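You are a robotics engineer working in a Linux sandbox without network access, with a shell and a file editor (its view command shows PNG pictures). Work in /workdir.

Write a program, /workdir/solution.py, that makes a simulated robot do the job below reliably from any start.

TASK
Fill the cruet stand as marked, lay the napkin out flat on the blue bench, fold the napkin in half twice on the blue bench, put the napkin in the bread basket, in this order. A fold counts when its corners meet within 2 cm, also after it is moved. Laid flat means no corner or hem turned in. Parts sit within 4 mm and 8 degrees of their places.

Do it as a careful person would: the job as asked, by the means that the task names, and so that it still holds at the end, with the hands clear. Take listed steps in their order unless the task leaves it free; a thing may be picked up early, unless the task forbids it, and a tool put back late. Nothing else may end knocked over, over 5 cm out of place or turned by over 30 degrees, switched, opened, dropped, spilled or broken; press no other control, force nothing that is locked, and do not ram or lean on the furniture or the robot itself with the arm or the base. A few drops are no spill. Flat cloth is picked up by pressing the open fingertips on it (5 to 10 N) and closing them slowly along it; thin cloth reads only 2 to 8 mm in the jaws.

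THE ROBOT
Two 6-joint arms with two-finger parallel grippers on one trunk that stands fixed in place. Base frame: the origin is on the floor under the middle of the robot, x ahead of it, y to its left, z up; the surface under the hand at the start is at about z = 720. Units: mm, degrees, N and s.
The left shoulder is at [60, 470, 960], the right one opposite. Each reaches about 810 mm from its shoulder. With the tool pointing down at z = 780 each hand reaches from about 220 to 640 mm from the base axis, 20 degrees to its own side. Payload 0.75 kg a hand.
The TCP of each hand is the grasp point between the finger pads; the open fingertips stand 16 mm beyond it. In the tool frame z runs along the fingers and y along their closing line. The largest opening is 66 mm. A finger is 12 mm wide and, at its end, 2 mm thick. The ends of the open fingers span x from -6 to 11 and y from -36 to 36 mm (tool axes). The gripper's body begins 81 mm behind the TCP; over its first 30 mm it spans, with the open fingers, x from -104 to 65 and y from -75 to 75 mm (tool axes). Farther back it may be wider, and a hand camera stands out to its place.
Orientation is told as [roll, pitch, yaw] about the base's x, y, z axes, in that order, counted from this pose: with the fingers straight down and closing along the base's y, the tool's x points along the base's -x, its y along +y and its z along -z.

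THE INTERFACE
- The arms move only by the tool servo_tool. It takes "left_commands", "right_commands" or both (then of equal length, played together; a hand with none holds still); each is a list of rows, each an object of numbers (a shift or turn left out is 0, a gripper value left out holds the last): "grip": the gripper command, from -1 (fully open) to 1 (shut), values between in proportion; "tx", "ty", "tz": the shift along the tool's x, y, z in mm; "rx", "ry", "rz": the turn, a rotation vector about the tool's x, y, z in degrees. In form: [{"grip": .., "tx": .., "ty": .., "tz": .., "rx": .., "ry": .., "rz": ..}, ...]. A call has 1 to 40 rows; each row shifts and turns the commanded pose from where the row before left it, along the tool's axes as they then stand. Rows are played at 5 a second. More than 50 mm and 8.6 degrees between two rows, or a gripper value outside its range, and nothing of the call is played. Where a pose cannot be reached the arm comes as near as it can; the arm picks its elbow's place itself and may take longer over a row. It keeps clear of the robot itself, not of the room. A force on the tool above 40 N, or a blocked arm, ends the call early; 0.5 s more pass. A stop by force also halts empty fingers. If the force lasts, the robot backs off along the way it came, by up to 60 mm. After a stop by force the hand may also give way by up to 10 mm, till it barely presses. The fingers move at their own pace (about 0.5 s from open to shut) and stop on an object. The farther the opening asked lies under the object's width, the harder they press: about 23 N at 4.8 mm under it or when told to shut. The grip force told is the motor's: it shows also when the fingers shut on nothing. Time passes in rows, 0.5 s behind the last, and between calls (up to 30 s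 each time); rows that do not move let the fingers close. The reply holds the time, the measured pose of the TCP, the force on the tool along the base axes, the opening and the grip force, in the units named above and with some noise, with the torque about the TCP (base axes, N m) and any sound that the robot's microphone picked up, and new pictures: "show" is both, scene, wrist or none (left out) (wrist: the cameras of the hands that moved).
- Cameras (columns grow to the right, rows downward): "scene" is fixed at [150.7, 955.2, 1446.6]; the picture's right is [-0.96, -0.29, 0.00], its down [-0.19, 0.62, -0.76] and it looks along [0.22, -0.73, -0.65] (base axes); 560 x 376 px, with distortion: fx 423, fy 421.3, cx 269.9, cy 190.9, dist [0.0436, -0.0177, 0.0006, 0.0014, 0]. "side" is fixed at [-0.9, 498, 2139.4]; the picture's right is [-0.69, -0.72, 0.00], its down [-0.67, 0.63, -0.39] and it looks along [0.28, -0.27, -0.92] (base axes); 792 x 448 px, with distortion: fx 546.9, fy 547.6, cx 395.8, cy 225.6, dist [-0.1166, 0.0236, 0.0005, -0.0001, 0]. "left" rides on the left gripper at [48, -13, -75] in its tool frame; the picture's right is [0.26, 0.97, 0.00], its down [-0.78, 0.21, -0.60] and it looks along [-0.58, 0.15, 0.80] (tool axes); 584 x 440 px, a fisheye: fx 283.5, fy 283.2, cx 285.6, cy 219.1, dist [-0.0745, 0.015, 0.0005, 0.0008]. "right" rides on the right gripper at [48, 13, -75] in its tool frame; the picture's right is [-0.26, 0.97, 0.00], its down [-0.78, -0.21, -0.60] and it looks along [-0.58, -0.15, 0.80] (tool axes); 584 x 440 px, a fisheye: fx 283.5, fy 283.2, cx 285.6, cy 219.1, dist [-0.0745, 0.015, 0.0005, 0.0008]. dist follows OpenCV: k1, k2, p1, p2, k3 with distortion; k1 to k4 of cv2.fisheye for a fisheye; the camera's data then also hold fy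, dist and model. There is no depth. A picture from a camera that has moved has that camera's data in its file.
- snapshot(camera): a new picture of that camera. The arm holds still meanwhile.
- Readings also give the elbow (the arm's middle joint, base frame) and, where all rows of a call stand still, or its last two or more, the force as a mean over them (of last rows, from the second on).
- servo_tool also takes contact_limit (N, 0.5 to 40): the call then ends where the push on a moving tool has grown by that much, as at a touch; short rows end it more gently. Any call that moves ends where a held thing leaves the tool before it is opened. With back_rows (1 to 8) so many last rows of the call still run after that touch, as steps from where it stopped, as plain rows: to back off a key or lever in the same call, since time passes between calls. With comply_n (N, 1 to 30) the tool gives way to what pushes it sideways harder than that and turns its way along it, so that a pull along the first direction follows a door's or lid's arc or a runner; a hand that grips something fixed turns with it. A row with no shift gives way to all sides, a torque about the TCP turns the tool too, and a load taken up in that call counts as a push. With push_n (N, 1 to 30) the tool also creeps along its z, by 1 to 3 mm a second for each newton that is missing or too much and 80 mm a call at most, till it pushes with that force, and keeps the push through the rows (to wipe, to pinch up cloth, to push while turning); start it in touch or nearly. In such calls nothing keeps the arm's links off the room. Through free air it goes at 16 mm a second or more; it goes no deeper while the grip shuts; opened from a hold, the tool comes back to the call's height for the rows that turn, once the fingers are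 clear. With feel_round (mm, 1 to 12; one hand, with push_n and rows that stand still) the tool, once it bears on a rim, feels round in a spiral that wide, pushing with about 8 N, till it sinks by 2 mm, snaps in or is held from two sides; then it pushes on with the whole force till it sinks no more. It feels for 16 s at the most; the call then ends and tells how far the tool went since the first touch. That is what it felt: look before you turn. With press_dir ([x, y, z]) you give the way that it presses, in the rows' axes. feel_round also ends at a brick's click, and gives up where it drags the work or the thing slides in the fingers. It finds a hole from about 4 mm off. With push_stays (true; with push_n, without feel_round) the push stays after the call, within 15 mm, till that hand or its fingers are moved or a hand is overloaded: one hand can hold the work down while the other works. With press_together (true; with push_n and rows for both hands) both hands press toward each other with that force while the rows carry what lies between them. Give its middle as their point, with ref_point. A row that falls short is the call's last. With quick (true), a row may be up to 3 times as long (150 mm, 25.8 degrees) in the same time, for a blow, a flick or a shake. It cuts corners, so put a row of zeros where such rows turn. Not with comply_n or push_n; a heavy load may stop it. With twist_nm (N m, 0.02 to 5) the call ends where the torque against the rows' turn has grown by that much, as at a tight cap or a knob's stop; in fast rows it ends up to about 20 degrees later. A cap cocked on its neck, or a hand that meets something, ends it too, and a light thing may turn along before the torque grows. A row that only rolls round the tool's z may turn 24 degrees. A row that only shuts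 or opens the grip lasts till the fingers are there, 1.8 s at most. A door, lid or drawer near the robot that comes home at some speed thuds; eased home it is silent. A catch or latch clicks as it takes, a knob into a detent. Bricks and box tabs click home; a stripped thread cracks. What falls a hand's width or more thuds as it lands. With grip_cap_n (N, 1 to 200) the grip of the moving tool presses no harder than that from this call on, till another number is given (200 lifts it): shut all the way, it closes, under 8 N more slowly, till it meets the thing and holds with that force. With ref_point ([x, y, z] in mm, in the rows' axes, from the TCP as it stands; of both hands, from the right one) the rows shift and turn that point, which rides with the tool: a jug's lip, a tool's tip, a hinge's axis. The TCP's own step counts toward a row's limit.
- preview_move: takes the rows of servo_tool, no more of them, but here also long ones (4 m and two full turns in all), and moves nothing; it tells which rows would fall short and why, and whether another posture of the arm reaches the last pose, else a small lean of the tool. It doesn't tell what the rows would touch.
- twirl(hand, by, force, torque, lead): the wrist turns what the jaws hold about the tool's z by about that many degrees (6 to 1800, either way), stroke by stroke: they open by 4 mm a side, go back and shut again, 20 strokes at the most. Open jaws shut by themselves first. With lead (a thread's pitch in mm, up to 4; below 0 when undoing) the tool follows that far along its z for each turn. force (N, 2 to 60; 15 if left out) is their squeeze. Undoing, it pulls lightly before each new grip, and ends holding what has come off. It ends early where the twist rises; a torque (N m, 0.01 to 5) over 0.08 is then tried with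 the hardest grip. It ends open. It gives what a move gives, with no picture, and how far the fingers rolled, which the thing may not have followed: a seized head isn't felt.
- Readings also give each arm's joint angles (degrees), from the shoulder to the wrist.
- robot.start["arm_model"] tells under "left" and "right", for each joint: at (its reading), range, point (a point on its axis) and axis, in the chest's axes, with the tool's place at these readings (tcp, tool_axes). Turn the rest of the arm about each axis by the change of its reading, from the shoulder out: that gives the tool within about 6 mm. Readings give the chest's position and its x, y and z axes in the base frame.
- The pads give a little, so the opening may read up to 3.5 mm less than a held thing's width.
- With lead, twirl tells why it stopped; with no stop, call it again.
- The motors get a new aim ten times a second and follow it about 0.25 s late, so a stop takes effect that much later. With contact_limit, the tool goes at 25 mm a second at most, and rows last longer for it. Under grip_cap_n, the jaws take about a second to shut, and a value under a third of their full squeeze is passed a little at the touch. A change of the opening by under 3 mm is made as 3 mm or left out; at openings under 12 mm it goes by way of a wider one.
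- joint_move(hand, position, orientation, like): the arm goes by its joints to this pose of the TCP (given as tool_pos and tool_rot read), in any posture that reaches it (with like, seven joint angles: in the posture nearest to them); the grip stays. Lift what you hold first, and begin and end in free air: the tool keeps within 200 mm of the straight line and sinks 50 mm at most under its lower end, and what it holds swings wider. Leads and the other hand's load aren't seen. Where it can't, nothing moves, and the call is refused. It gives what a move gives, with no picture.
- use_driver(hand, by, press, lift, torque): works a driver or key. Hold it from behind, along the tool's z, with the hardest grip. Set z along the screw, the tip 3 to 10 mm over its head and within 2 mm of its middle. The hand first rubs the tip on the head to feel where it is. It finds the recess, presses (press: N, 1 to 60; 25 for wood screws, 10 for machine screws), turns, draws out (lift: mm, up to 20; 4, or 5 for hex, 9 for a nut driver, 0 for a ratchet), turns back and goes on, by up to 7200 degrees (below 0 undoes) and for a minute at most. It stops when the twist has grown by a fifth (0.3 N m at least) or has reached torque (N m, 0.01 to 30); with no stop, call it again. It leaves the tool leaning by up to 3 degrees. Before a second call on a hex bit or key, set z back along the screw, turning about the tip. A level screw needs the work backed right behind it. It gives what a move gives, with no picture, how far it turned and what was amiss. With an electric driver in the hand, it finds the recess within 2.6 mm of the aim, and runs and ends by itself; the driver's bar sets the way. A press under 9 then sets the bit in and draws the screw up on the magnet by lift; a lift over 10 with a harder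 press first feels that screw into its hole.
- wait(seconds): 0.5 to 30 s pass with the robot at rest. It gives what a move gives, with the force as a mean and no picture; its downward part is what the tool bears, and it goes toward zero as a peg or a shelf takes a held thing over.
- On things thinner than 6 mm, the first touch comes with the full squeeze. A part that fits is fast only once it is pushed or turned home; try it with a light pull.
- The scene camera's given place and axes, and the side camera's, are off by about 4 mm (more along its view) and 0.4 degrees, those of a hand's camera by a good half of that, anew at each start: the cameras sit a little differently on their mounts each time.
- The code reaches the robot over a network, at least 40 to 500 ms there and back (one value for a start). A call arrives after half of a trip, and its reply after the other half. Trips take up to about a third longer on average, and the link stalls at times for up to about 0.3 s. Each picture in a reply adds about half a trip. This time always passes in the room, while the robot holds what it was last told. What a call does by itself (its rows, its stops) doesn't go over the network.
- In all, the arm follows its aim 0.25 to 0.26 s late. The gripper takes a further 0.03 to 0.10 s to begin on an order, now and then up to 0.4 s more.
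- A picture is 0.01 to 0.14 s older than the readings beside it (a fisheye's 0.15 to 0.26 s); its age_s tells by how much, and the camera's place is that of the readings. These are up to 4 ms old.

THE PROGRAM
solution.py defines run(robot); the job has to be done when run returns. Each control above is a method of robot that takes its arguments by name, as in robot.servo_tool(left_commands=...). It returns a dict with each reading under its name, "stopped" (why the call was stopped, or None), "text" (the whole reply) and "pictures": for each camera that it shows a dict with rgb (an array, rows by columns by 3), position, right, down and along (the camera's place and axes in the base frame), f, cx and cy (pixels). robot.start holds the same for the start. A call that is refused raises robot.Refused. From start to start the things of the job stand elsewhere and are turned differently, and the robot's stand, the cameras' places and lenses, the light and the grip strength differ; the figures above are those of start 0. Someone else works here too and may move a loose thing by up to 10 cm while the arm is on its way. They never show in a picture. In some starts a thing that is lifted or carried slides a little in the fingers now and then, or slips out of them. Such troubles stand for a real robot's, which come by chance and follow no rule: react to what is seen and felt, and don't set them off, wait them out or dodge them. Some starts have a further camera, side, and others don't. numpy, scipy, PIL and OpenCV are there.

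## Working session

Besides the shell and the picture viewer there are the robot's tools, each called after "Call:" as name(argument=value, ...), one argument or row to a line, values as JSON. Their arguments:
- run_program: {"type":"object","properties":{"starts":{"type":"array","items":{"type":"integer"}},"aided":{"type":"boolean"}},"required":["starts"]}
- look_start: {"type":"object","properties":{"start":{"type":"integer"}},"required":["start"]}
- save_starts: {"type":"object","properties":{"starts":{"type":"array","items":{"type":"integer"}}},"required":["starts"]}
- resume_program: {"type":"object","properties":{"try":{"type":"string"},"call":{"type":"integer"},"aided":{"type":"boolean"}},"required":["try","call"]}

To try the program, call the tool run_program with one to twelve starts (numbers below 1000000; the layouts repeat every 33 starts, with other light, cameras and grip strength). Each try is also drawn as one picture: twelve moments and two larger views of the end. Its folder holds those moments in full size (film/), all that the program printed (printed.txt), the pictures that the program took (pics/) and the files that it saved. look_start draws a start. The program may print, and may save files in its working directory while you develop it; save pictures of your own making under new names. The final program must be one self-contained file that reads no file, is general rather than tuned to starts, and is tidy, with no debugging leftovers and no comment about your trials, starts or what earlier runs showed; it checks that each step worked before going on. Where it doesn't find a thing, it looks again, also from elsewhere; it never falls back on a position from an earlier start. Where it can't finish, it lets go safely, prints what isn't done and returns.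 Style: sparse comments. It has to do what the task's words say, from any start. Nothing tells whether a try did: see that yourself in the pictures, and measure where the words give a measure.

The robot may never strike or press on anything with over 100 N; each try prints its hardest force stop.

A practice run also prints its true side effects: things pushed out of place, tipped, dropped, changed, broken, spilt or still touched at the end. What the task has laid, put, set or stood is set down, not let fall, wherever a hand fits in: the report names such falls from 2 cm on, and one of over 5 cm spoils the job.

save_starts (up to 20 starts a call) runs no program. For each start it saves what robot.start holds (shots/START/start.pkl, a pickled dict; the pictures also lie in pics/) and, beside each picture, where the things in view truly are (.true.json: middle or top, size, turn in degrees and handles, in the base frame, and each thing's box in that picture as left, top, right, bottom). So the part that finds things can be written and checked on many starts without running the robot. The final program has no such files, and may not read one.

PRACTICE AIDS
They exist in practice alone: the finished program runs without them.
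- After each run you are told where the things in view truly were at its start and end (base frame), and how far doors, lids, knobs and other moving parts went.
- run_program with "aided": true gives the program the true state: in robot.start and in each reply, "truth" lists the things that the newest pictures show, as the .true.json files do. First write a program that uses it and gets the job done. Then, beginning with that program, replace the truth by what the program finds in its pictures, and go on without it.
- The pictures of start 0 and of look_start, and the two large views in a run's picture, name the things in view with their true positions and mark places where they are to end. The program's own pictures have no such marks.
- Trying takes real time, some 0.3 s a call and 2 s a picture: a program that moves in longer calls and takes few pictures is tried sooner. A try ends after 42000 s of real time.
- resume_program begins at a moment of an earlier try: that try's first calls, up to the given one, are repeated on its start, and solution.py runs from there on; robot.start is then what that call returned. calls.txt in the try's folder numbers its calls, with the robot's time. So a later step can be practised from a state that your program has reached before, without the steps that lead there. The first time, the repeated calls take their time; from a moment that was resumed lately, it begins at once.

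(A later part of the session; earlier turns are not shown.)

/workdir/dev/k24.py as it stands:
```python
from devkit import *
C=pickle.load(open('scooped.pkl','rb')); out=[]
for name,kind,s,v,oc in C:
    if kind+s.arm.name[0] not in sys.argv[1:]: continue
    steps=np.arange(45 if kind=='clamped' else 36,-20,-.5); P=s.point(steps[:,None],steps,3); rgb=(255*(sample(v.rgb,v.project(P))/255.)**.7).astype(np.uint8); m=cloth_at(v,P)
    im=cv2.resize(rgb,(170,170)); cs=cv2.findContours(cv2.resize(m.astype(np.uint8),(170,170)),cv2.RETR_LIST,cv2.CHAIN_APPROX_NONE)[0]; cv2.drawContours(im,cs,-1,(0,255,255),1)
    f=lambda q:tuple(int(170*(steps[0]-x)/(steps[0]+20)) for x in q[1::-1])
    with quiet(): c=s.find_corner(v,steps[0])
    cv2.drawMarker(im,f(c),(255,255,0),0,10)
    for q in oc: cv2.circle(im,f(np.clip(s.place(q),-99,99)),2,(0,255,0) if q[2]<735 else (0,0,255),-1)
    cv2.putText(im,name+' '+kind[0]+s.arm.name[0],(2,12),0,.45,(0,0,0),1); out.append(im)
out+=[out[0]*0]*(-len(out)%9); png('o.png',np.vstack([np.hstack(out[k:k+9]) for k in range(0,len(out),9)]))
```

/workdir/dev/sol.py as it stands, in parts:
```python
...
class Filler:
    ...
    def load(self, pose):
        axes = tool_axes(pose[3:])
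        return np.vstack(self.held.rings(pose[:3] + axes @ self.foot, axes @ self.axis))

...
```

```bash
cd /workdir/dev; cat parts/60_napkin.py
```

```text
# ---------------------------------------------------------------- seeing the napkin

SIDE = 330.0
BLUNT = 29.0  # a tip that is wider than this is turned in
CHECK = 29.3  # the period of the checks; the napkin's midlines are borders between stripes


def hues(rgb):
    """Redness against green, and warmth against blue."""
    r, g, b = np.moveaxis(rgb, -1, 0) + 4
    return (r - g) / (r + g), (r - b) / (r + b), (g - b) / (g + b)


def spread_out(values, known, sigma):
    """Fills a raster from its known cells."""
    known = known.astype(np.float32)
    blur = lambda image: cv2.GaussianBlur(image, (0, 0), sigma)
    return (blur(values * known) + 1e-3 * np.median(values[known > 0])) / (blur(known) + 1e-3)


def cleaned(mask, radius):
    closed = cv2.morphologyEx(mask.astype(np.uint8), cv2.MORPH_CLOSE, disc(2))
    return cv2.morphologyEx(closed, cv2.MORPH_OPEN, disc(radius))


def cloth_in(view, grid, room, z):
    """For each cell: whether this picture shows cloth there, and whether it shows the cell at all."""
    points = at_height(grid.points, z)
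    pixels = view.project(points)
    rgb = sample(smooth(view, 0.5), pixels)
    hidden = room.hidden(view, 4)
    paint_hull(hidden, view, on_stand(room.stand, box_surface((-85, 85), (-70, 70), (-26, 0), 200)))
    shown = (sample(hidden, pixels, 1) == 0) & (room.before_ledge(points) > 6) & (points[..., 0] > room.front + 3)
    red, warm, yellow = hues(rgb)
    checks = shown & (red > 0.24) & (yellow < 0.4 * red) & (rgb[..., 0] > 45)
    checks = cv2.morphologyEx(checks.astype(np.uint8), cv2.MORPH_OPEN, disc(2 / grid.step))
    if checks.sum() * grid.step ** 2 < 200:
        return np.zeros(grid.shape, bool), shown, red
    distance = ndimage.distance_transform_edt(checks == 0) * grid.step
    near = shown & (distance < 18) & (warm > -0.08)
    whites = near & (red < np.percentile(red[near], 25))
    white, tint = np.median(warm[whites]), np.median(yellow[whites])
    bench = spread_out(warm, shown & (distance > 30) & (warm < white - 0.03), 12 / grid.step)
    cloth = shown & (distance < 45) & (warm > (white + bench) / 2) & (yellow < tint + 0.06 + 0.3 * np.maximum(red, 0))
    return cloth, shown, red


class Corner:
    """A tip of the outline; trueness tells how well it and its checks match a flat corner of the napkin."""

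    def __init__(self, napkin, index):
        outline = napkin.outline
        self.tip = outline[index]
        near = napkin.inner[norm(napkin.inner - self.tip) < 55]
        self.inward = heading(near.mean(0) - self.tip)
        self.opening = len(near) * 9 / (np.pi * 55 ** 2) * 360
        fits = [self.match(napkin, self.inward + turned) for turned in range(-16, 17, 4)]
        self.trueness, point, inward = max(fits, key=lambda fit: fit[0])
        if self.trueness > 0.55:
            self.tip, self.inward = point, inward

    def match(self, napkin, inward):
        axes = np.array([toward(inward - 45), toward(inward + 45)])
        steps = np.arange(-27, 80, 2.0)
        points = self.tip + np.stack(np.meshgrid(steps, steps, indexing="ij"), -1) @ axes
        cloth, red = (napkin.grid.read(image, points) for image in (napkin.mask.astype(np.float32), napkin.red))
        u, v = np.meshgrid(*[np.arange(-15, 64, 2.0)] * 2, indexing="ij")
        inside = ((u > 0) & (v > 0)).astype(np.float32)
        total = lambda image, weight: cv2.matchTemplate(image, weight.astype(np.float32), cv2.TM_CCORR)
        wrong = (inside.sum() - total(cloth, inside) + total(cloth, 1 - inside)) / inside.sum()
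        spread = np.sqrt(np.maximum(total(red ** 2, inside) - total(red, inside) ** 2 / inside.sum(), 1e-3))
        checks = sum(np.abs(total(red, unit((inside * np.sin(2 * np.pi * (w - SIDE / 2) / CHECK)).ravel()).reshape(u.shape)))
                     for w in (u, v)) / spread / np.sqrt(2)
        score = checks - 2 * wrong
        cell = np.array(np.unravel_index(np.argmax(score), score.shape))
        return score.max(), self.tip + (2 * cell - 12) @ axes, inward


class Napkin:
    """The napkin's outline on the bench, from pictures taken at different places."""

    def __init__(self, views, room, z=BENCH_Z + 3):
        self.grid = grid = Grid((150, -560), (780, 480), 1.0)
        self.views = views  # dev
        masks, shown, reds = map(np.array, zip(*(cloth_in(view, grid, room, z) for view in views)))
        self.sights, self.masks, self.eyes = list(zip(reds, shown)), masks, np.array([view.position for view in views])
        mask = cleaned(masks.any(0) & (masks | ~shown).all(0), 2)
        contours = cv2.findContours(mask, cv2.RETR_EXTERNAL, cv2.CHAIN_APPROX_NONE)[0]
        self.area = max(map(cv2.contourArea, contours), default=0)
        if self.area:
            contour = max(contours, key=cv2.contourArea)
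            self.mask = cv2.drawContours(np.zeros_like(mask), [contour], 0, 1, -1)
            self.outline = grid.point(contour[:, 0, ::-1])
            self.inner = grid.points[::3, ::3][self.mask[::3, ::3] > 0]
            self.middle = self.inner.mean(0)
            nearness = shown / np.array([norm(at_height(grid.points, z) - view.position) ** 6 for view in views])
            self.red = ((reds * nearness).sum(0) / (nearness.sum(0) + 1e-30)).astype(np.float32)

    def corners(self):
        kernel = disc(28).astype(np.float32)
        filled = self.grid.read(cv2.filter2D(self.mask.astype(np.float32), -1, kernel / kernel.sum()), self.outline)
        tips = (filled < 0.42) & (filled <= ndimage.minimum_filter1d(filled, 61, mode="wrap"))
        return [Corner(self, index) for index in np.flatnonzero(tips & ~np.roll(tips, 1))]

    def frame(self):
        """The corners of the four straight lines that bound the outline best, counterclockwise."""
        box = cv2.boxPoints(cv2.minAreaRect(self.outline.astype(np.float32))).astype(float)
        box = box[np.argsort([heading(point - self.middle) for point in box])]
        for _ in range(3):
            lines = []
            for a, b in zip(box, np.roll(box, -1, 0)):
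                along, across = (self.outline - a) @ unit(b - a), (self.outline - a) @ toward(heading(b - a) + 90)
                near = (np.abs(along - norm(b - a) / 2) < norm(b - a) / 2 - 15) & (np.abs(across) < 30)
                if near.sum() < 20:
                    return box
                *way, x, y = cv2.fitLine(self.outline[near].astype(np.float32), cv2.DIST_L2, 0, 0.01, 0.01).ravel()
                lines.append([way[1], -way[0], way[0] * y - way[1] * x])
            meets = np.cross(np.roll(lines, 1, 0), lines)
            box = meets[:, :2] / meets[:, 2:]
        return box

    @property
    def upright(self):
        """The frame's corners: far left, near left, near right, far right."""
        return np.roll(self.frame, -np.argmax(self.frame @ [1, 1]), 0)

    @property
    def sides(self):
        return norm(np.roll(self.frame, -1, 0) - self.frame)

    def stripe_way(self, about):
        """The direction of the stripes that run near a given one."""
        core = cv2.erode(self.mask, disc(10))[::3, ::3] > 0
        angles = heading(about) + np.arange(-7, 7.1, 0.2)
        strength = np.zeros(len(angles))
        for red, shown in self.sights:
            used = core & shown[::3, ::3]
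            points, values = self.grid.points[::3, ::3][used], red[::3, ::3][used]
            bands = (points @ toward(heading(about) + 90) // (2 * CHECK)).astype(int)
            waves = np.exp(2j * np.pi / CHECK * points @ toward(angles + 90))
            for band in np.unique(bands):
                strength += np.abs((values[bands == band] - values.mean()) @ waves[bands == band])
        return toward(angles[np.argmax(strength)])

    def shear(self):
        """By how many degrees the weave is out of square; positive where the frame's first corner is acute."""
        a, b, c, d = self.frame
        return np.degrees(np.arcsin(self.stripe_way(b - a + c - d) @ self.stripe_way(d - a + c - b)))

    def tips(self):
        """For each corner of the frame: the outline's farthest point, the way into the cloth, and how blunt it is."""
        tips = []
        for corner, before, after in zip(self.frame, np.roll(self.frame, 1, 0), np.roll(self.frame, -1, 0)):
            inward = unit(unit(before - corner) + unit(after - corner))
            depth = self.outline @ inward
            front = self.outline[depth < depth.min() + 5]
            across = front @ toward(heading(inward) + 90)
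            middle = (front[np.argmin(across)] + front[np.argmax(across)]) / 2
            tips.append((middle + (depth.min() - middle @ inward) * inward, inward, np.ptp(across)))
        return tips

    @property
    def tip_gaps(self):
        return norm(self.outline[:, None] - self.frame).min(0)

    @property
    def dents(self):
        """How far the outline strays inside and outside its frame."""
        depths = [cv2.pointPolygonTest(self.frame.astype(np.float32), tuple(map(float, point)), True) for point in self.outline[::3]]
        return max(depths), -min(depths)

    def tucks(self, least, most):
        """The tips of a nearly open napkin that are so blunt."""
        return [tip for tip in self.tips if least <= tip[2] < most] if self.area > 0.65 * SIDE ** 2 else []

    def is_open(self):
        """Whether all four tips show, though there may be rucks."""
        return (self.area > 0.88 * SIDE ** 2 and self.sides.min() > SIDE - 45 and not self.tucks(BLUNT, 999)
                and max(self.dents) < 20)

    def is_flat(self):
        return (self.is_open() and self.area > 0.975 * SIDE ** 2 and self.sides.min() > SIDE - 15
                and self.tip_gaps.max() < 15 and max(self.dents) < 14 and abs(self.shear) < 2)

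    def drawn_in(self, tip, axes):
        """How far a tip falls short of the point where its hems meet."""
        outline = (self.outline - tip) @ axes
        hems = [np.median(np.r_[outline[(np.abs(outline[:, 1 - k] - 50) < 20) & (outline[:, k] < 20), k], 0])
                for k in (0, 1)]
        return ((outline - hems) @ toward(45)).min()

    def rise(self, tip, axes):
        """How high a tip stands, by how its outline shifts against the checks between two pictures."""
        local, ways = (self.grid.points - tip) @ axes, toward(np.linspace(10, 80, 5))
        inner, near = (np.abs(local - 45).max(-1) < 30) & self.masks.all(0), np.abs(local - 15).max(-1) < 45
        if inner.sum() < 900:
            return 0
        waves = [(red[inner] - red[inner].mean()) @ np.exp(2j * np.pi * local[inner] / CHECK) for red, _ in self.sights]
        first, second = ((local[near & (cleaned(mask, 1) > 0)] @ ways).min(0) for mask in self.masks)
        shifts = second - first - CHECK / (2 * np.pi) * np.angle(waves[1] / waves[0]) @ ways
        slopes = np.diff((tip - self.eyes[:, :2]) / (self.eyes[:, 2:] - BENCH_Z), axis=0)[0] @ axes @ ways
        height = shifts @ slopes / (slopes @ slopes)
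        return height if height < 20 else 0  # more is glare on the bench

    def curl(self, tip, inward):
        axes = toward(heading(inward) + np.array([-45, 45]))
        return max(self.drawn_in(tip, axes), 1.6 * self.rise(tip, axes))

    def end_widths(self):
        """How wide a strip that runs away from the robot is near its two ends."""
        _, _, near, far = self.upright
        along, across = (self.inner - near) @ unit(far - near), (self.outline - near) @ toward(heading(far - near) + 90)
        places = (self.outline - near) @ unit(far - near)
        return np.array([np.ptp(across[np.abs(places - end) < 40]) for end in (along.min(), along.max())])

    def is_strip(self):
        """Whether it lies folded once, lengthwise away from the robot, with no layer standing out."""
        left, _, right, _ = norm(np.roll(self.upright, -1, 0) - self.upright)
        return (self.area > 0.45 * SIDE ** 2 and min(left, right) > SIDE - 18 and self.end_widths().max() < 175
                and self.tip_gaps.max() < 18 and max(self.dents) < 14)

    def is_square(self):
        return (self.area > 0.215 * SIDE ** 2 and self.sides.max() < 186 and self.tip_gaps.max() < 20
                and max(self.dents) < 16)

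    def weave(self):
        """Of a flat napkin: whether the stripe just beyond its middle, and that just left of it, is red (1) or white."""
        far_left, near_left, near_right, far_right = self.upright
        shares = np.linspace(0.05, 0.95, 120)
        right, left = (near + shares[:, None, None] * (far - near)
                       for near, far in ((near_right, far_right), (near_left, far_left)))
        red = self.grid.read(self.red, right + shares[:, None] * (left - right))
        return np.sign(np.array([red.mean(1), red.mean(0)]) @ np.sin(2 * np.pi * (shares - 0.5) * SIDE / CHECK))

    def layers(self, corner, axes, signs, size=36):
        """A stack's outer corner, and how far along two axes the checks put its top layer's corner inside that."""
        local = (self.grid.points[self.mask > 0] - corner) @ axes.T
        local = local[np.abs(local - 10).max(1) < 32]
        if len(local) < 400:
            raise Mishap("the napkin's corner was not found")
        outer = corner + np.percentile(local, 2, 0) @ axes
        steps = np.arange(-10, 24 + size)
        cells = np.stack(np.meshgrid(steps, steps, indexing="ij"), -1)
        stripe = np.tanh(3 * np.sin(2 * np.pi * (SIDE / 2 - np.arange(size) - 0.5) / CHECK))
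        checks = np.outer(1.6 + signs[0] * stripe, 1.6 + signs[1] * stripe).astype(np.float32)
        fits = []
        for first, second in itertools.product(range(-12, 13, 4), repeat=2):
            skew = np.array([toward(first), toward(90 + second)])
            score = cv2.matchTemplate(self.grid.read(self.red, outer + cells @ skew @ axes), checks, cv2.TM_CCOEFF_NORMED)
            score -= 0.004 * np.indices(score.shape).sum(0)
            cell = np.unravel_index(np.argmax(score), score.shape)
            fits.append((score[cell], cells[cell] @ skew))
        print("layers", outer.round(1), max(fits, key=lambda fit: fit[0]))
        return outer, np.maximum(max(fits, key=lambda fit: fit[0])[1], 0)

    def stripes(self, point, way):
        """The stripes that cross a line through a point, as a wave's amplitude and phase there."""
        along, across = np.arange(-58, 58.1, 2.0), np.arange(-12, 18, 2.0)
        inward = toward(heading(way) + 90)
        inward *= np.sign(inward @ (self.middle - point))
        profile = self.grid.read(self.red, point + along[:, None, None] * way + across[:, None] * inward).mean(1)
        return np.sum((profile - profile.mean()) * np.hanning(len(along)) * np.exp(2j * np.pi * along / CHECK))

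    def midline(self, inset, most):
        """Points on the line that halves the napkin, inside its left and its right edge, told by the checks."""
        first = np.argmax(self.frame[:, 1] + np.roll(self.frame[:, 1], -1))
        a, b, c, d = np.roll(self.frame, -first, 0)
        ends, ways = np.array([a + b, c + d]) / 2, unit(np.array([b - a, c - d]))
        points = ends + inset * unit(ends[::-1] - ends)
        waves = np.array([self.stripes(point, way) for point, way in zip(points, ways)])
        shifts = np.angle(waves * -1j * np.sign(waves.sum().imag)) / (2 * np.pi) * CHECK
        print("midline", shifts, np.abs(waves))
        return points + np.clip(shifts, -most, most)[:, None] * ways
```

```bash
cd /workdir/dev; sed -n 1,330p parts/70_cloth.py
```

```text
# ---------------------------------------------------------------- handling the napkin

BITE = 45.0
INSET = 15.5
HANG = 285.0
HEM = 15.0
BACK, DRAG = 16.0, 24.0
FLIP_SPIN = 45.0
RIDGE_FORCE = 10
CURL = 9.0  # a tip that stands up more than this gets tucked in by the first fold
DRIFT = 4.0  # how far the fingertips creep toward the robot as they are pressed down


class Hold:
    """A pinch at a point; its fingers close along a heading, which leads into the cloth."""

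    def __init__(self, arm, point, inward, yaw, pitch, width=BITE):
        self.arm, self.point, self.inward = arm, np.asarray(point, float), inward
        self.yaw, self.pitch, self.width = yaw, pitch, width
        self.spin, self.last_pitch = 0, pitch
        self.shut = self.point + width / 2 * toward(inward)

    def pose(self, xy, height=0, spin=0, pitch=None):
        yaw = self.yaw + spin
        axes = tool_axes([0, self.pitch if pitch is None else pitch, yaw])
        return tipped(at_height(xy, TOUCH_Z + height), axes, yaw)

    def carried(self, xy, height, spin=0, pitch=None):
        return leaned(self.arm, self.pose(xy, height, spin, pitch))


class Hands:
    def __init__(self, rig, survey):
        self.rig, self.survey, self.room = rig, survey, survey.room
        self.width, self.chance = BITE, np.random.default_rng(0)

    def look(self, target):
        arms = self.rig.arms
        self.rig.travel({arm: [within_reach(arm, raised(arm.goal, max(0, 930 - arm.goal[2])), 3),
                               self.survey.overview(arm, target)] for arm in arms}, 220, {arm: -1 for arm in arms})
        return [self.rig.look(arm) for arm in arms]

    def see(self, tag="look"):
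        for target in ([430.0, 0], [400.0, -150], [400.0, 150]):
            napkin = Napkin(self.look(np.array(target)), self.room)
            if napkin.area > 0.08 * SIDE ** 2:
                self.debug(tag, napkin)
                return napkin
        raise Unfinished("the napkin was not found")

    def stereo_poses(self, arm, point):
        radial = heading(point - arm.shoulder[:2])
        aside = np.r_[85 * toward(radial + 90), 0, 0, 0, 0]
        for distance, slant in itertools.product(range(200, 400, 25), (5, 15, -5, 25, 35)):
            pose = viewpoint(arm, at_height(point, BENCH_Z), radial, slant, distance)
            if all(in_reach(arm, pose + way * aside, 6) and self.room.clearance(arm, pose + way * aside, 66) > 20
                   for way in (-1, 0, 1)):
                return pose - aside, pose + aside
        raise Mishap("the napkin could not be seen from near")

    def see_near(self, arm, point, z=BENCH_Z + 3):
        first, second = self.stereo_poses(arm, point)
        view = self.survey.see(arm, first)
        self.rig.travel({arm: [second]}, 220)
        near = Napkin([view, self.rig.look(arm)], self.room, z)
        self.debug("near", None, (near.views, point))
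        if not near.area:
            raise Mishap("the napkin's corner was not found")
        return near

    def inspect(self, napkin, index, signs, z=BENCH_Z + 4):
        """Looks from near at a corner of the folded napkin; returns it, and how far the top layer stands back."""
        corner, after, _, before = np.roll(napkin.upright, -index, 0)
        axes = unit(np.array([after, before]) - corner)
        self.debug("args", None, (corner, axes, signs, z))
        return self.see_near(self.rig.right, corner + 14 * axes.sum(0), z).layers(corner, axes, signs)

    def curled_tip(self, napkin, last, most):
        """A tip of the open napkin that is more curled than that, if there is one."""
        for arm in self.rig.arms:
            own = sorted(napkin.tips, key=lambda tip: -arm.side * tip[0][1])[:2]
            for tip, inward, _ in sorted(own, key=lambda tip: -sum(norm(tip[0] - point) for point in last)):
                curl = self.see_near(arm, tip + 20 * inward).curl(tip, inward)
                print("curl", tip, round(curl, 1))
                if curl > most:
                    return tip
            self.survey.park(arm)
        return None

    def level_pitches(self, arm, xy, yaw, width):
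        """The tilts at which both fingertips can be set on a point, the least first."""
        for pitch in sorted(range(-48, 49, 6), key=abs):
            pose = tipped(at_height(xy, TOUCH_Z), tool_axes([0, pitch, yaw]), yaw)
            if in_reach(arm, pose, 4) and self.room.clearance(arm, pose, width) > 5:
                yield pitch

    def holds(self, arm, point, inward, width=BITE, leeway=(0,), tilts=1):
        """Possible pinches at a point, with their costs, the cheapest first."""
        radial, found = heading(point - arm.shoulder[:2]), []
        for off, flip in itertools.product(leeway, (0, 180)):
            yaw = radial + wrap(inward + off - 90 + flip - radial)
            for pitch in itertools.islice(self.level_pitches(arm, point, yaw, width), tilts):
                cost = abs(off) + 0.7 * abs(pitch) + 0.1 * abs(yaw - radial)
                found.append((cost, Hold(arm, point, inward + off, yaw, pitch, width)))
        return sorted(found, key=lambda entry: entry[0])

    def pairs(self, options):
        """Pinches for both hands that leave each other room."""
        for pair in sorted(itertools.product(*options), key=lambda pair: pair[0][0] + pair[1][0]):
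            holds = [hold for _, hold in pair]
            if between_hands(self.rig.arms, [hold.pose(hold.point) for hold in holds], holds[0].width) > 30:
                yield holds

    def touch_down(self, poses, force=7):
        """Lowers the fingertips till both bear on what is under them; returns the goals that keep them so."""
        pushes = {arm: arm.give(-(force[arm] if isinstance(force, dict) else force) * UP) for arm in poses}
        goals = {arm: pose + pushes[arm] for arm, pose in poses.items()}
        for _ in range(6):
            self.rig.move({arm: [goal] for arm, goal in goals.items()}, 40, pressing=True)
            done = True
            for arm, pose in poses.items():
                now = arm.pose()
                held, roll = now[2] - goals[arm][2], pose[3] - now[3]
                if held < -0.6 * pushes[arm][2]:
                    goals[arm][2], done = now[2] + pushes[arm][2], False
                if abs(roll) > 0.2:
                    goals[arm][3], done = goals[arm][3] + roll, False
            if done:
                break
        return goals

    def work_jaws(self, goals, inward, width, draw=0):
        """Shuts or opens the jaws on the bench; the finger that lies toward inward stands still, or draws back."""
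        travel = max(abs(width - arm.width) for arm in goals)
        done = np.r_[np.linspace(0, 1, int(travel / 4.5) + 2)[1:], 1, 1]
        paths, grips = {}, {}
        for arm, goal in goals.items():
            closing = tool_axes(goal[3:])[:, 1]
            shift = closing * (closing[:2] @ inward[arm]) * ((arm.width - width) / 2 - draw)
            paths[arm] = goal + done[:, None] * np.r_[shift, 0, 0, 0]
            grips[arm] = arm.grip + done * (grip_for(width) - arm.grip)
        self.rig.play(paths, grips, pressing=True)

    def unload(self, arms):
        self.rig.play({arm: [raised(arm.pose(), rise) for rise in (-2, 1, 1, 1, 3)] for arm in arms}, pressing=True)

    def lift_off(self, arms):
        self.unload(arms)
        self.rig.travel({arm: [within_reach(arm, raised(arm.pose(), 70), 3)] for arm in arms})

    def approach(self, poses, width):
        rig = self.rig
        rig.travel({arm: [within_reach(arm, raised(pose, 180) + [0, 40 * arm.side, 0, 0, 0, 0], 4), raised(pose, 60)]
                    for arm, pose in poses.items()}, 220, {arm: grip_for(width) for arm in poses})
        rig.travel({arm: [raised(pose, 12)] for arm, pose in poses.items()}, 90)

    def bite(self, poses, inward, width, force=7):
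        """Presses the open fingertips on the cloth and gathers it between them."""
        self.rig.settle(list(poses), 1.5, 3)
        goals = self.touch_down(poses, force)
        self.work_jaws(goals, inward, width)
        self.unload(poses)

    def pinch(self, poses, inward, width, force=7):
        self.approach(poses, width)
        self.debug("hover")
        self.bite(poses, inward, 0, force)
        print("pinch", [(arm.width, tip_of(arm.pose()).round(1)) for arm in poses])

    def fits(self, holds, route, width=4):
        arms = [hold.arm for hold in holds]
        return all(all(in_reach(arm, pose, 3) and self.room.clearance(arm, pose, width) > 4 for arm, pose in zip(arms, poses))
                   and (len(arms) == 1 or between_hands(arms, poses, width) > 22) for poses in route)

    def carry(self, holds, route, speed=150, **options):
        stopped = self.rig.move({hold.arm: poses for hold, poses in zip(holds, zip(*route))}, speed, **options)
        if stopped or min(hold.arm.width for hold in holds) < 0.6:
            print("lost", stopped, [hold.arm.width for hold in holds])
            raise Mishap("the napkin could not be carried")

    def put_down(self):
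        """Lowers whatever cloth is still held to the bench and lets go."""
        rig = self.rig
        holding = [arm for arm in rig.arms if arm.grip > 0 and arm.width > 0.6]
        for arm in rig.arms:
            if arm not in holding:
                self.survey.go(arm, self.survey.parking(arm), 66)
        routes = {}
        for arm in holding:
            tip = tip_of(arm.pose())
            xy = tip[:2] if len(holding) == 2 else np.array([400, 110 * arm.side])
            routes[arm] = [leaning(arm, at_height(np.maximum(xy, (290, -999)), z), arm.goal[5])
                           for z in (tip[2], TOUCH_Z + 25)]
        if routes:
            rig.move(routes, 120)
            rig.set_grip({arm: grip_for(40) for arm in holding})
            rig.travel({arm: [within_reach(arm, raised(arm.pose(), 70), 3)] for arm in holding})

    def bar(self, holds, middle, span, height, across=90, share=1):
        """Poses for both hands with their fingertips on a level line, by that share turned for laying."""
        return [hold.carried(np.asarray(middle) + hold.arm.side * span / 2 * toward(across), height, share * hold.spin,
                             hold.pitch + share * (hold.last_pitch - hold.pitch)) for hold in holds]

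    def lay_route(self, holds, span, way, flip):
        """From hanging to lying; it drags the hem a little where it first touches."""
        bar = lambda x, height: self.bar(holds, [x, 0], span, height)
        lasts = range(int(min(590, self.room.ledge[0] - 75)), 500, -15) if way > 0 else range(285, 340, 10)
        for last in lasts:
            pitches = [next(self.level_pitches(hold.arm, [last, hold.arm.side * span / 2], hold.yaw + hold.spin, 25), None)
                       for hold in holds]
            if None in pitches:
                continue
            for hold, pitch in zip(holds, pitches):
                hold.last_pitch = pitch
            for first in range(215, 260, 15) if way > 0 else range(int(min(660, self.room.ledge[0] - 25)), 540, -15):
                route = [bar(first, HANG + 15), bar(first + way * 70, HANG - 28), bar(last - way * (DRAG + 10 * flip), 30)]
                if self.fits(holds, route):
                    return route
        return None

    def land(self, holds, poses, way=0):
        """Sets the pinched tips down moving backward, so that they trail outward, and unrolls the pinch."""
        rig = self.rig
        inward = {hold.arm: toward(hold.inward + hold.spin) for hold in holds}
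        back = lambda hold, pose, by, height: hold.pose(tip_of(pose)[:2] + by * inward[hold.arm], height, hold.spin,
                                                        hold.last_pitch)
        rig.settle(list(inward), 3, 2)
        self.carry(holds, [[back(hold, pose, by, height) for hold, pose in zip(holds, poses)]
                           for by, height in ((2, 18), (BACK, 3))], 40, pressing=True)
        goals = self.touch_down({hold.arm: back(hold, pose, BACK, 0) for hold, pose in zip(holds, poses)}, 4)
        self.debug("landed")
        self.work_jaws(goals, inward, min(holds[0].width + 4, 66), BACK)
        if way:
            rig.move({arm: [arm.goal + [way * (DRAG + 3), 0, 0, 0, 0, 0]] for arm in inward}, 50, pressing=True)
        self.lift_off(inward)

    def take(self, holds):
        floor = lambda point: (BASKET_FLOOR - BENCH_Z) * self.room.in_basket(point)
        self.pinch({hold.arm: hold.pose(hold.point, floor(hold.point)) for hold in holds},
                   {hold.arm: toward(hold.inward) for hold in holds}, holds[0].width)

    def corner_holds(self, arm, corner, count=6):
        point = corner.tip + (INSET + self.width / 2) * toward(corner.inward)
        return self.holds(arm, point, corner.inward, self.width, (0, 15, -15, 30, -30, 45, -45))[:count]

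    def plan_spread(self, corners, body, flip):
        arms = self.rig.arms
        way = 1 if wrap(heading(body - corners[1].tip) - heading(corners[0].tip - corners[1].tip)) > 0 else -1
        for holds in itertools.islice(self.pairs(list(map(self.corner_holds, arms, corners))), 8):
            for hold, corner in zip(holds, corners):
                hold.spin = wrap(90 + 90 * way + hold.arm.side * way * (FLIP_SPIN if flip else 45) - corner.inward)
            if not self.lay_route(holds, 250, -way if flip else way, flip):
                continue
            line, middle = holds[0].shut - holds[1].shut, (holds[0].shut + holds[1].shut) / 2
            route = [self.bar(holds, middle + f * ([420, 0] - middle), norm(line) - 6 * f, 60 + 280 * f,
                              heading(line) + f * wrap(90 - heading(line)), f) for f in np.linspace(0, 1, 5)]
            if self.fits(holds, route):
                return holds, route, -way if flip else way, flip
        return None

    def stretch(self, holds, span):
        arms = self.rig.arms
        for want in np.arange(span + 6, 345, 12):
            self.carry(holds, [self.bar(holds, [420, 0], want, 340)], 60, pressing=True)
            span = norm(tip_of(arms[0].pose()) - tip_of(arms[1].pose()))
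            if want - span > 5:
                break
        print("span", span.round(), [arm.width for arm in arms])
        return span - 2

    def spread(self, holds, route, way, flip):
        """Lifts the napkin by two tips, draws it taut between them and lays it out."""
        self.take(holds)
        self.carry(holds, route[:1], 90)
        self.carry(holds, route[1:])
        span = self.stretch(holds, norm(holds[0].shut - holds[1].shut))
        lay = self.lay_route(holds, span, way, flip)
        if lay is None:
            raise Mishap("the napkin could not be carried")
        self.carry(holds, [[raised(pose, 30) for pose in lay[0]], lay[0]])
        self.rig.settle(self.rig.arms, 4, 2)
        self.debug("start")
        self.carry(holds, lay[1:], 120)
        self.debug("laid")
        self.land(holds, lay[-1], 0 if flip else way)

    def plan_trail(self, corner, twist):
        options = sorted((entry for arm in self.rig.arms for entry in self.corner_holds(arm, corner)), key=lambda entry: entry[0])
        for _, hold in options:
            side = hold.arm.side
            first = np.array([290.0, -150 * side])
            for last in np.array([[570, 220], [570, 180], [570, 140], [520, 140]]) * [1, side]:
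                hold.spin = wrap(heading(first - last) - hold.inward + twist)
                hold.last_pitch = next(self.level_pitches(hold.arm, last, hold.yaw + hold.spin, 50), None)
                if hold.last_pitch is None:
                    continue
                above = np.array([400.0, 0])
                route = [[hold.carried(hold.shut, 60)], [hold.carried(hold.shut + 0.5 * (above - hold.shut), 300)],
                         [hold.carried(above, 450, hold.spin / 2, 0)], [hold.carried(first, 440, hold.spin, 0)],
                         [hold.carried(first + 0.2 * (last - first), 340, hold.spin, 0)],
                         [hold.carried(last, 30, hold.spin, hold.last_pitch)]]
                if self.fits([hold], route):
                    return [hold], route
        return None

    def trail(self, holds, route):
        """Lifts the napkin by one tip till it hangs, and draws it out across the bench."""
        self.survey.park(self.rig.other(holds[0].arm))
        self.take(holds)
        self.carry(holds, route[:1], 90)
        self.carry(holds, route[1:4])
        self.debug("start")
        self.carry(holds, route[4:], 130)
        self.land(holds, route[-1])

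    def open_out(self, napkin, last, flip=False, twist=0, daring=0):
        """Lays the napkin out anew, by corners far from the last points.

        With flip its other face comes up; with a twist it is laid on its edge, so that a fold falls open.
        """
        def worth(corner):
            trailing = min([norm(corner.tip - point) for point in last], default=0) > 200
            usual = np.clip(corner.trueness, 0, 0.8) + 0.3 * (corner.opening < 105) + 0.3 * trailing
            return (1 - corner.opening / 100 if twist else usual) + daring * self.chance.random()

        worths = {corner: worth(corner) for corner in napkin.corners}
        corners = sorted(worths, key=worths.get, reverse=True)
        pairs = [(a, b) for a, b in itertools.permutations(corners[:6], 2) if 150 < norm(a.tip - b.tip) < 350]
```

```bash
cd /workdir/dev; sed -n 331,600p parts/70_cloth.py; cat x_e2.py; cat final.py
```

```text
        pairs.sort(key=lambda pair: -sum(map(worths.get, pair)) - norm(pair[0].tip - pair[1].tip) / 600
                   + abs(wrap(heading(pair[0].tip - pair[1].tip) - 90)) / 600)
        for pair in pairs if not twist and (last or napkin.area > 0.4 * SIDE ** 2) else ():
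            plan = self.plan_spread(pair, napkin.middle, flip)
            if plan:
                print("spread", [(c.tip.round().tolist(), round(float(c.trueness), 2)) for c in pair], plan[2], "FLIP" * flip, self.width)  # dev
                self.spread(*plan)
                return [tip_of(arm.goal)[:2] for arm in self.rig.arms]
        for corner, turned in itertools.product(corners, (twist, -twist) if twist else (0,)):
            plan = self.plan_trail(corner, turned)
            if plan:
                print("trail", corner.tip.round(), round(corner.trueness, 2), plan[0][0].arm.name, turned, self.width)  # dev
                self.trail(*plan)
                return [tip_of(plan[0][0].arm.goal)[:2]]
        raise Unfinished("the napkin lies where it cannot be picked up")

    def touches(self, arm, points, beside=None):
        """Ways to lead the shut fingertips through points on the bench, the most upright first."""
        radial, found = heading(np.mean(points, 0) - arm.shoulder[:2]), []
        leans = [np.zeros(3)] + [np.r_[tilt * toward(radial + 90 + way), 0]
                                 for tilt in (10, 20, 30, 40) for way in range(0, 360, 45)]
        for yaw in radial + np.array([0, 45, -45, 90, -90, 135, -135]):
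            route, cost = [], 0.1 * abs(yaw - radial)
            for xy in points:
                for lean in leans:
                    pose = tipped(at_height(xy, TOUCH_Z), turn(lean) @ tool_axes([0, 0, yaw]), yaw)
                    if in_reach(arm, pose, 4) and self.room.clearance(arm, pose, 4) > 5 and (
                            beside is None or between_hands((arm, self.rig.other(arm)), (pose, beside), 4) > 15):
                        route.append(pose)
                        cost += norm(lean) / len(points)
                        break
            if len(route) == len(points):
                found.append((cost, np.array(route)))
        return sorted(found, key=lambda entry: entry[0])

    def bear_down(self, poses, forces):
        """Sets shut fingertips on the bench; returns by how much each goal lies off its pose."""
        rig = self.rig
        rig.travel({arm: [within_reach(arm, raised(pose, 130) + [0, 40 * arm.side, 0, 0, 0, 0], 4), raised(pose, 14)]
                    for arm, pose in poses.items()},
                   200, {arm: 1 for arm in poses})
        rig.settle(list(poses), 3, 2)
        goals = self.touch_down(poses, forces)
        return {arm: goals[arm] - pose for arm, pose in poses.items()}

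    def stroke(self, tracks, force=4):
        """Draws the cloth along the bench under shut fingertips, through each hand's points."""
        rig = self.rig
        options = {arm: self.touches(arm, points) for arm, points in tracks.items()}
        if not all(options.values()):
            return False
        routes = {arm: found[0][1] for arm, found in options.items()}
        offsets = self.bear_down({arm: route[0] for arm, route in routes.items()}, force)
        starts = {arm: tip_of(arm.pose()) - tip_of(route[0]) for arm, route in routes.items()}
        rig.move({arm: route[1:] + offsets[arm] for arm, route in routes.items()}, 50, pressing=True)
        for _ in range(2):
            lags = {arm: (tip_of(route[-1]) + starts[arm] - tip_of(arm.pose()))[:2] for arm, route in routes.items()}
            print("lags", list(lags.values()))
            if max(map(norm, lags.values())) > 2:
                rig.move({arm: [arm.goal + np.r_[np.clip(lags[arm], -5, 5), 0, 0, 0, 0]] for arm in routes}, 50, pressing=True)
        self.lift_off(routes)
        return True

    def free(self, middle, across, length, depth, margin=3):
        """Whether a rectangle of bench is clear; its length runs along across."""
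        local = box_surface((-length / 2, length / 2), (-depth / 2, depth / 2), (0, 0), 20)
        points = local @ about_z(across).T + at_height(middle, BENCH_Z + 10)
        return self.room.gap(points).min() > margin and points[:, 0].min() > self.room.front

    def fold_route(self, holds, end, across, ahead, drag):
        """Lifts a ridge till both halves hang, and lays them down behind it."""
        line, middle = holds[0].point - holds[1].point, (holds[0].point + holds[1].point) / 2
        span, hang = norm(line), SIDE / 2 - holds[0].width / 2
        start = end - (hang + drag) * ahead
        if not self.free((start + end) / 2 + 10 * ahead, across, span + 2 * HEM, hang + drag + 20):
            return None
        for hold in holds:
            hold.spin = across - heading(line)
        bar = lambda at, height, share=1: self.bar(holds, at, span, height, across - (1 - share) * holds[0].spin, share)
        route = [bar(middle, 50, 0), bar(middle, hang + 45, 0)]
        route += [bar(middle + f * (start - middle), hang + 45, f) for f in (0.25, 0.5, 0.75, 1)]
        route += [bar(start, hang + 18), bar(start + (drag + 20) * ahead, hang - 25), bar(end - 10 * ahead, 20), bar(end, 8)]
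        route += [bar(end + 25 * ahead, 9), bar(end + 25 * ahead, 70)]
        return route if self.fits(holds, route[::-1][:2], 22) and self.fits(holds, route[::-1][2:]) else None

    def plan_fold(self, points, width, places):
        line = heading(points[0] - points[1])
        options = [self.holds(arm, point, line + 90, width, tilts=9) for arm, point in zip(self.rig.arms, points)]
        pairs, kinds = [], set()
        for holds in self.pairs(options):
            kind = tuple(round(hold.yaw) for hold in holds)
            if kind not in kinds:
                kinds.add(kind)
                pairs.append(holds)
        for place, holds in itertools.product(places, pairs):
            route = self.fold_route(holds, *place)
            if route:
                print("fold", place, [(round(h.yaw), h.pitch) for h in holds])
                return holds, route
        return None

    def off_midline(self, arm, sign, gather=0):
        """How far beyond the napkin's midline the checks on both sides show the fingertips' middle to be."""
        view = self.rig.look(arm)
        position, axes = view.tool
        way, shifts = heading(axes[:, 1] * axes[0, 1]), []
        for side in (1, -1):
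            along, row = np.meshgrid(side * np.arange(14, 73), np.arange(20))
            local = np.stack([along, arm.side * (10 - 2 * row), 0 * row], -1)
            pixels = view.project(at_height(position + TIP * axes[:, 2] + local @ about_z(way).T, BENCH_Z + 1))
            rgb = sample(smooth(view, 0.5), pixels)
            red, warm, _ = hues(rgb)
            seen = (warm > 0) & (rgb[..., 0] > 60) & (sample(blind(view), pixels, 1) == 0)
            phase = 2 * np.pi * (along[seen] + side * gather) / CHECK
            wave = np.linalg.lstsq(np.c_[np.sin(phase), np.cos(phase), np.eye(20)[row[seen]]], red[seen], rcond=None)[0]
            shifts.append(heading(sign * wave) / 360 * CHECK)
        print("off", gather, np.round(shifts, 1), end=" ")
        return np.mean(shifts)

    def take_ridge(self, holds, sign):
        """Pinches up the midline; returns by how much the far half comes out longer at each hand."""
        poses = {hold.arm: hold.pose(hold.point) for hold in holds}
        both_ways = dict.fromkeys(poses, np.zeros(2))
        self.approach(poses, holds[0].width)
        for tries in (2, 1, 0):
            self.rig.settle(list(poses), 1.5, 3)
            goals = self.touch_down(poses, RIDGE_FORCE)
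            offsets = {arm: self.off_midline(arm, sign) for arm in poses}
            if not tries or max(map(abs, offsets.values())) < 2:
                break
            poses = {arm: pose - np.r_[offsets[arm], 0, 0, 0, 0, 0] for arm, pose in poses.items()}
            self.unload(poses)
            self.rig.travel({arm: [raised(pose, 12)] for arm, pose in poses.items()}, 60)
        self.work_jaws(goals, both_ways, 0)
        self.unload(poses)
        print("pinch", [arm.width for arm in poses])
        overhangs = np.array([-2 * self.off_midline(arm, sign, 30) for arm in poses])
        print("overhangs", overhangs)
        if np.abs(overhangs).max() > 8 or not all(0.6 < arm.width < 6 for arm in poses):
            self.work_jaws(self.touch_down(poses, 4), both_ways, 66)
            self.lift_off(poses)
            raise Mishap("the napkin's midline was not caught")
        return overhangs

    def fold(self, holds, route):
        rig, arms = self.rig, self.rig.arms
        self.debug('pinched')
        self.carry(holds, route[:2], 80)
        print([arm.width for arm in arms])
        self.carry(holds, route[2:7], 120)
        rig.settle(arms, 3, 2)
        self.debug("start")
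        self.carry(holds, route[7:10], 90)
        self.debug("laid")
        rig.settle(arms, 2, 2)
        rig.set_grip({arm: grip_for(22) for arm in arms}, 2)
        rig.travel(dict(zip(arms, zip(*route[10:]))), 80)

    def first_places(self):
        places = [(abs(side) + 2 * abs(x - 410) + 5 * abs(tilt) - 2 * drag, x, side, tilt, drag)
                  for x in range(400, 451, 5) for side in range(-45, 76, 15) for tilt in (0, -4, 5, 15)
                  for drag in (60, 40, 25)]
        for _, x, side, tilt, drag in sorted(places):
            yield np.array([x, side]) + 60 * toward(90 + tilt), tilt, toward(90 + tilt), drag

    def smooth_out(self, napkin, way):
        """Draws the far hem outward or the near one inward, and its corners apart."""
        far_left, near_left, near_right, far_right = napkin.upright
        ends = np.array([far_left, far_right] if way > 0 else [near_left, near_right])
        along = unit(ends[0] - ends[1])
        out = way * toward(heading(along) - 90)
        starts = ends - 34 * out - 36 * np.array([along, -along])
        travel = min(35, self.room.ledge[0] - 12 - ends[:, 0].max() if way > 0 else starts[:, 0].min() - 266)
        if travel < 12:
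            return False
        apart = np.clip(SIDE + 6 - norm(ends[0] - ends[1]), 0, 30) / 2
        print("smooth", way, round(travel), round(apart))
        return self.stroke({arm: [start, start + travel * out + arm.side * apart * along]
                            for arm, start in zip(self.rig.arms, starts)})

    def unfurl(self, tip, inward, blunt):
        """Pins the cloth behind a turned-in tip with one finger and wipes the tip outward with the other."""
        start = tip + (blunt / 2 + 12) * inward
        options = [entry for arm in self.rig.arms
                   for entry in self.holds(arm, start - 30 * inward, heading(inward), 66, (0, 15, -15), 3)]
        for _, hold in sorted(options, key=lambda entry: entry[0]):
            arm, way = hold.arm, toward(hold.inward)
            axes = turn(3 * np.cross(UP, np.r_[way, 0])) @ tool_axes(hold.pose(start)[3:])
            pose = tipped(at_height(hold.point + 30 * way, TOUCH_Z), axes, hold.yaw)
            if in_reach(arm, pose, 3):
                print("unfurl", tip.round(), round(blunt), arm.name, hold.pitch, round(hold.inward - heading(inward)))
                self.survey.park(self.rig.other(arm))
                self.approach({arm: pose}, 0)
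                self.rig.settle([arm], 1.5, 3)
                self.work_jaws(self.touch_down({arm: pose}, 4), {arm: way}, 66)
                self.lift_off([arm])
                return True
        return False

    def undo(self, tip):
        """Lifts the folded napkin by the top layer of a corner, so that it falls open; returns where it let go."""
        self.width = 38
        corners = sorted(self.see().corners, key=lambda corner: norm(corner.tip - tip))
        plan = corners and self.plan_trail(corners[0], 0)
        if not plan:
            return ()
        print("trail undo 0 ")
        self.trail(*plan)
        return [tip_of(plan[0][0].arm.goal)[:2]]

    def flatten(self, last):
        way, strokes, wiped, areas, misses, most_curl = 1, 0, [], [], 0, itertools.count(CURL, 1.5)
        for _ in range(80):
            napkin = self.see()
            try:
                if napkin.is_flat():
                    most = next(most_curl)
                    curled = self.curled_tip(napkin, last, most) if most < 20 else None
                    if curled is None:
                        return napkin
                    last, strokes = [tip for tip, _, _ in napkin.tips if abs(tip[0] - curled[0]) > SIDE / 2], 3
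                fresh = [tuck for tuck in napkin.tucks(26, 85) if all(norm(tuck[0] - point) > 60 for point in wiped)]
                wiped += [point for point, _, _ in fresh]
                if [tuck for tuck in fresh if self.unfurl(*tuck)]:
                    continue
                if napkin.is_open() and strokes < 3:
                    way = -way if strokes else np.sign(last[0][0] - napkin.middle[0]) if last else 1
                    strokes += 1
                    if self.smooth_out(napkin, way) or self.smooth_out(napkin, way := -way):
                        continue
                under = [point for point, _, _ in napkin.tucks(BLUNT, 62) if napkin.area > 0.93 * SIDE ** 2]
                areas.append(napkin.area / SIDE ** 2)
                stuck = len(areas) > 2 and areas[-1] < min(0.7, areas[-3] + 0.1)
                self.width = (BITE, 66, 56)[misses % 3]
                last = self.open_out(napkin, under or last, bool(under), stuck * self.chance.choice((90, -90)),
                                     0.3 * stuck + 0.3 * (misses // 2))
                strokes, wiped, misses, areas = 0, [], 0, [] if stuck else areas
            except Mishap:
                self.put_down()
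                misses, areas = misses + 1, areas[:-1]
        raise Unfinished("the napkin could not be laid flat")

    def halve(self, napkin):
        """Folds the napkin to a strip with its far half on top; returns how far that overhangs at each end."""
        plan = self.plan_fold(napkin.midline(HEM, 14) + [DRIFT, 0], 66, self.first_places())
        if plan is None:
            raise Mishap("the napkin could not be carried")
        overhangs = self.take_ridge(plan[0], napkin.weave()[0])
        self.fold(*plan)
        return overhangs
from x_a3 import *
from x_k import stereo
import traceback, sol
def prepare(D,END,steer=True):
    g=D.g; hooks(D,('arched','clamped','over','laid')); D.says=('pinched',); dbg=D.H.debug; now=lambda:g.reply['time_s']; st={}
    def debug(tag,N=None,marks=()):
        if tag=='args': return save('args%02d.pkl'%D.k,marks)
        if tag=='near':
            print('pic%d near'%D.k); return stereo(D,*marks,st['tag'],st.get('oc'))
        dbg(tag,N,marks)
        if N is not None: st['tag']=tag; st['oc']=inside(D.t['own_corners'],*D.ref) if D.aided and D.t else None
        if tag=='look' and now()>END+(120 if N.area>.85*SIDE**2 else 0): raise Unfinished('dev time')
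    D.H.debug=debug
    def worst():
        oc=st['oc']; d=np.sort(norm(oc[:,None]-oc),1); return d[:,1 if st['tag']=='fold1' else 3].max()
    def require(c,t):
        w=worst(); print('RESULT',st['tag'],round(w),bool(c),t)
        if (not c if 'caught' in t or not steer else w>(19 if st['tag']=='fold1' else 27)): raise Mishap(t)
    sol.require=require
def run(robot,END=1450):
    D=Dev(robot); g,S,F,J=D.g,D.S,D.F,D.J; prepare(D,END); stow=Attempt.stow
    def again(a,s):
        stow(a,s)
        if g.reply['time_s']<END-200: raise Mishap('once more')
    Attempt.stow=again
    with quiet():
        try:
            if D.label=='start':
                V=S.begin(); D.mark(); D.ck('begun')
                try: F.fill(V)
                finally: print('SEATED',seated(g))
                D.ck('filled'); J.clear_bench(); D.mark(); D.ck('room')
            J.do_napkin(); J.finish()
        except Exception: traceback.print_exc(file=sys.stdout)
"""parts -> /workdir/dev/final_solution.py (no prints, no hooks)"""
import re,glob,sys,ast
src=''.join(open(f).read() for f in sorted(glob.glob('/workdir/dev/parts/*.py'))); out=[]
for l in src.split('\n'):
    t=l.strip()
    if t.endswith('# keep'): out.append(l[:-len('  # keep')]); continue
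    if t.endswith('# dev') or re.match(r'(print|self\.debug|self\.hands\.debug)\(',t): continue
    out.append(l)
s='\n'.join(out)
s=re.sub(r'\.see\("(fold[12]|turned)"\)','.see()',s).replace('def see(self, tag="look")','def see(self)').replace('except Mishap as mishap:\n                self.','except Mishap:\n                self.')
ast.parse(s); open('/workdir/dev/final_solution.py','w').write(s)
print(len(s.split('\n')),'lines; long:',[i+1 for i,l in enumerate(s.split('\n')) if len(l)>120][:60]); print([l.strip() for l in s.split('\n') if 'debug' in l or 'print(' in l])
```

```bash
cd /workdir/dev; cat k23.py; python3 - <<'E'
from devkit import *
C=pickle.load(open('scooped.pkl','rb'))
import collections
print(collections.Counter((k,s.arm.name) for n,k,s,v,oc in C))
E
python3 k24.py overr overl archedr clampedr
```

```text
from devkit import *
import sol,re
def scooped(runs):
    """(name, kind, scoop, view, oc)"""
    for d in sorted(sum((glob.glob('/workdir/runs/%s*'%r) for r in runs),[])):
        times={int(l.split()[0]):float(l.split()[1]) for l in open(d+'/calls.txt') if l[0].isdigit()}
        L=open(d+'/out.txt').read()
        for f in sorted(glob.glob(d+'/near*.pkl')):
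            p=pickle.load(open(f,'rb')); k=int(f[-6:-4]); name=d[-2:]+':%d'%k
            if 'scoops' not in p: continue
            for s in p['scoops']:
                v=p['views'][s.arm.side<0]
                if p['tag']=='arched' and not os.path.exists(d+'/near%02d.pkl'%(k-1)) or p['tag']=='arched' and 'scoops' not in pickle.load(open(d+'/near%02d.pkl'%(k-1),'rb')):
                    t=int(re.search(r'(\d+) pic%d arched'%k,L)[1]); fs=sorted((int(g.split('/')[-1].split('_')[0]),g) for g in glob.glob(d+'/pics/*right.png'))
                    g=[g for n,g in fs if times.get(n,1e9)<t-3][-1]; lk=pickle.load(open(d+'/look%02d.pkl'%(k-3),'rb')); N=Napkin(lk['views'],lk['room'])
                    s0=copy.copy(s); s0.corner=N.upright[2]; yield name,'first',s0,loadv(g,v,40),lk['oc']
                yield name,p['tag'],s,v,p['oc']
if __name__=='__main__':
    C=list(scooped(['135','136'])); save('/workdir/dev/scooped.pkl',C); print(len(C))
Counter({('clamped', 'right'): 17, ('arched', 'right'): 14, ('first', 'right'): 12, ('clamped', 'left'): 9, ('over', 'left'): 9, ('over', 'right'): 9, ('laid', 'left'): 9, ('laid', 'right'): 9})
```

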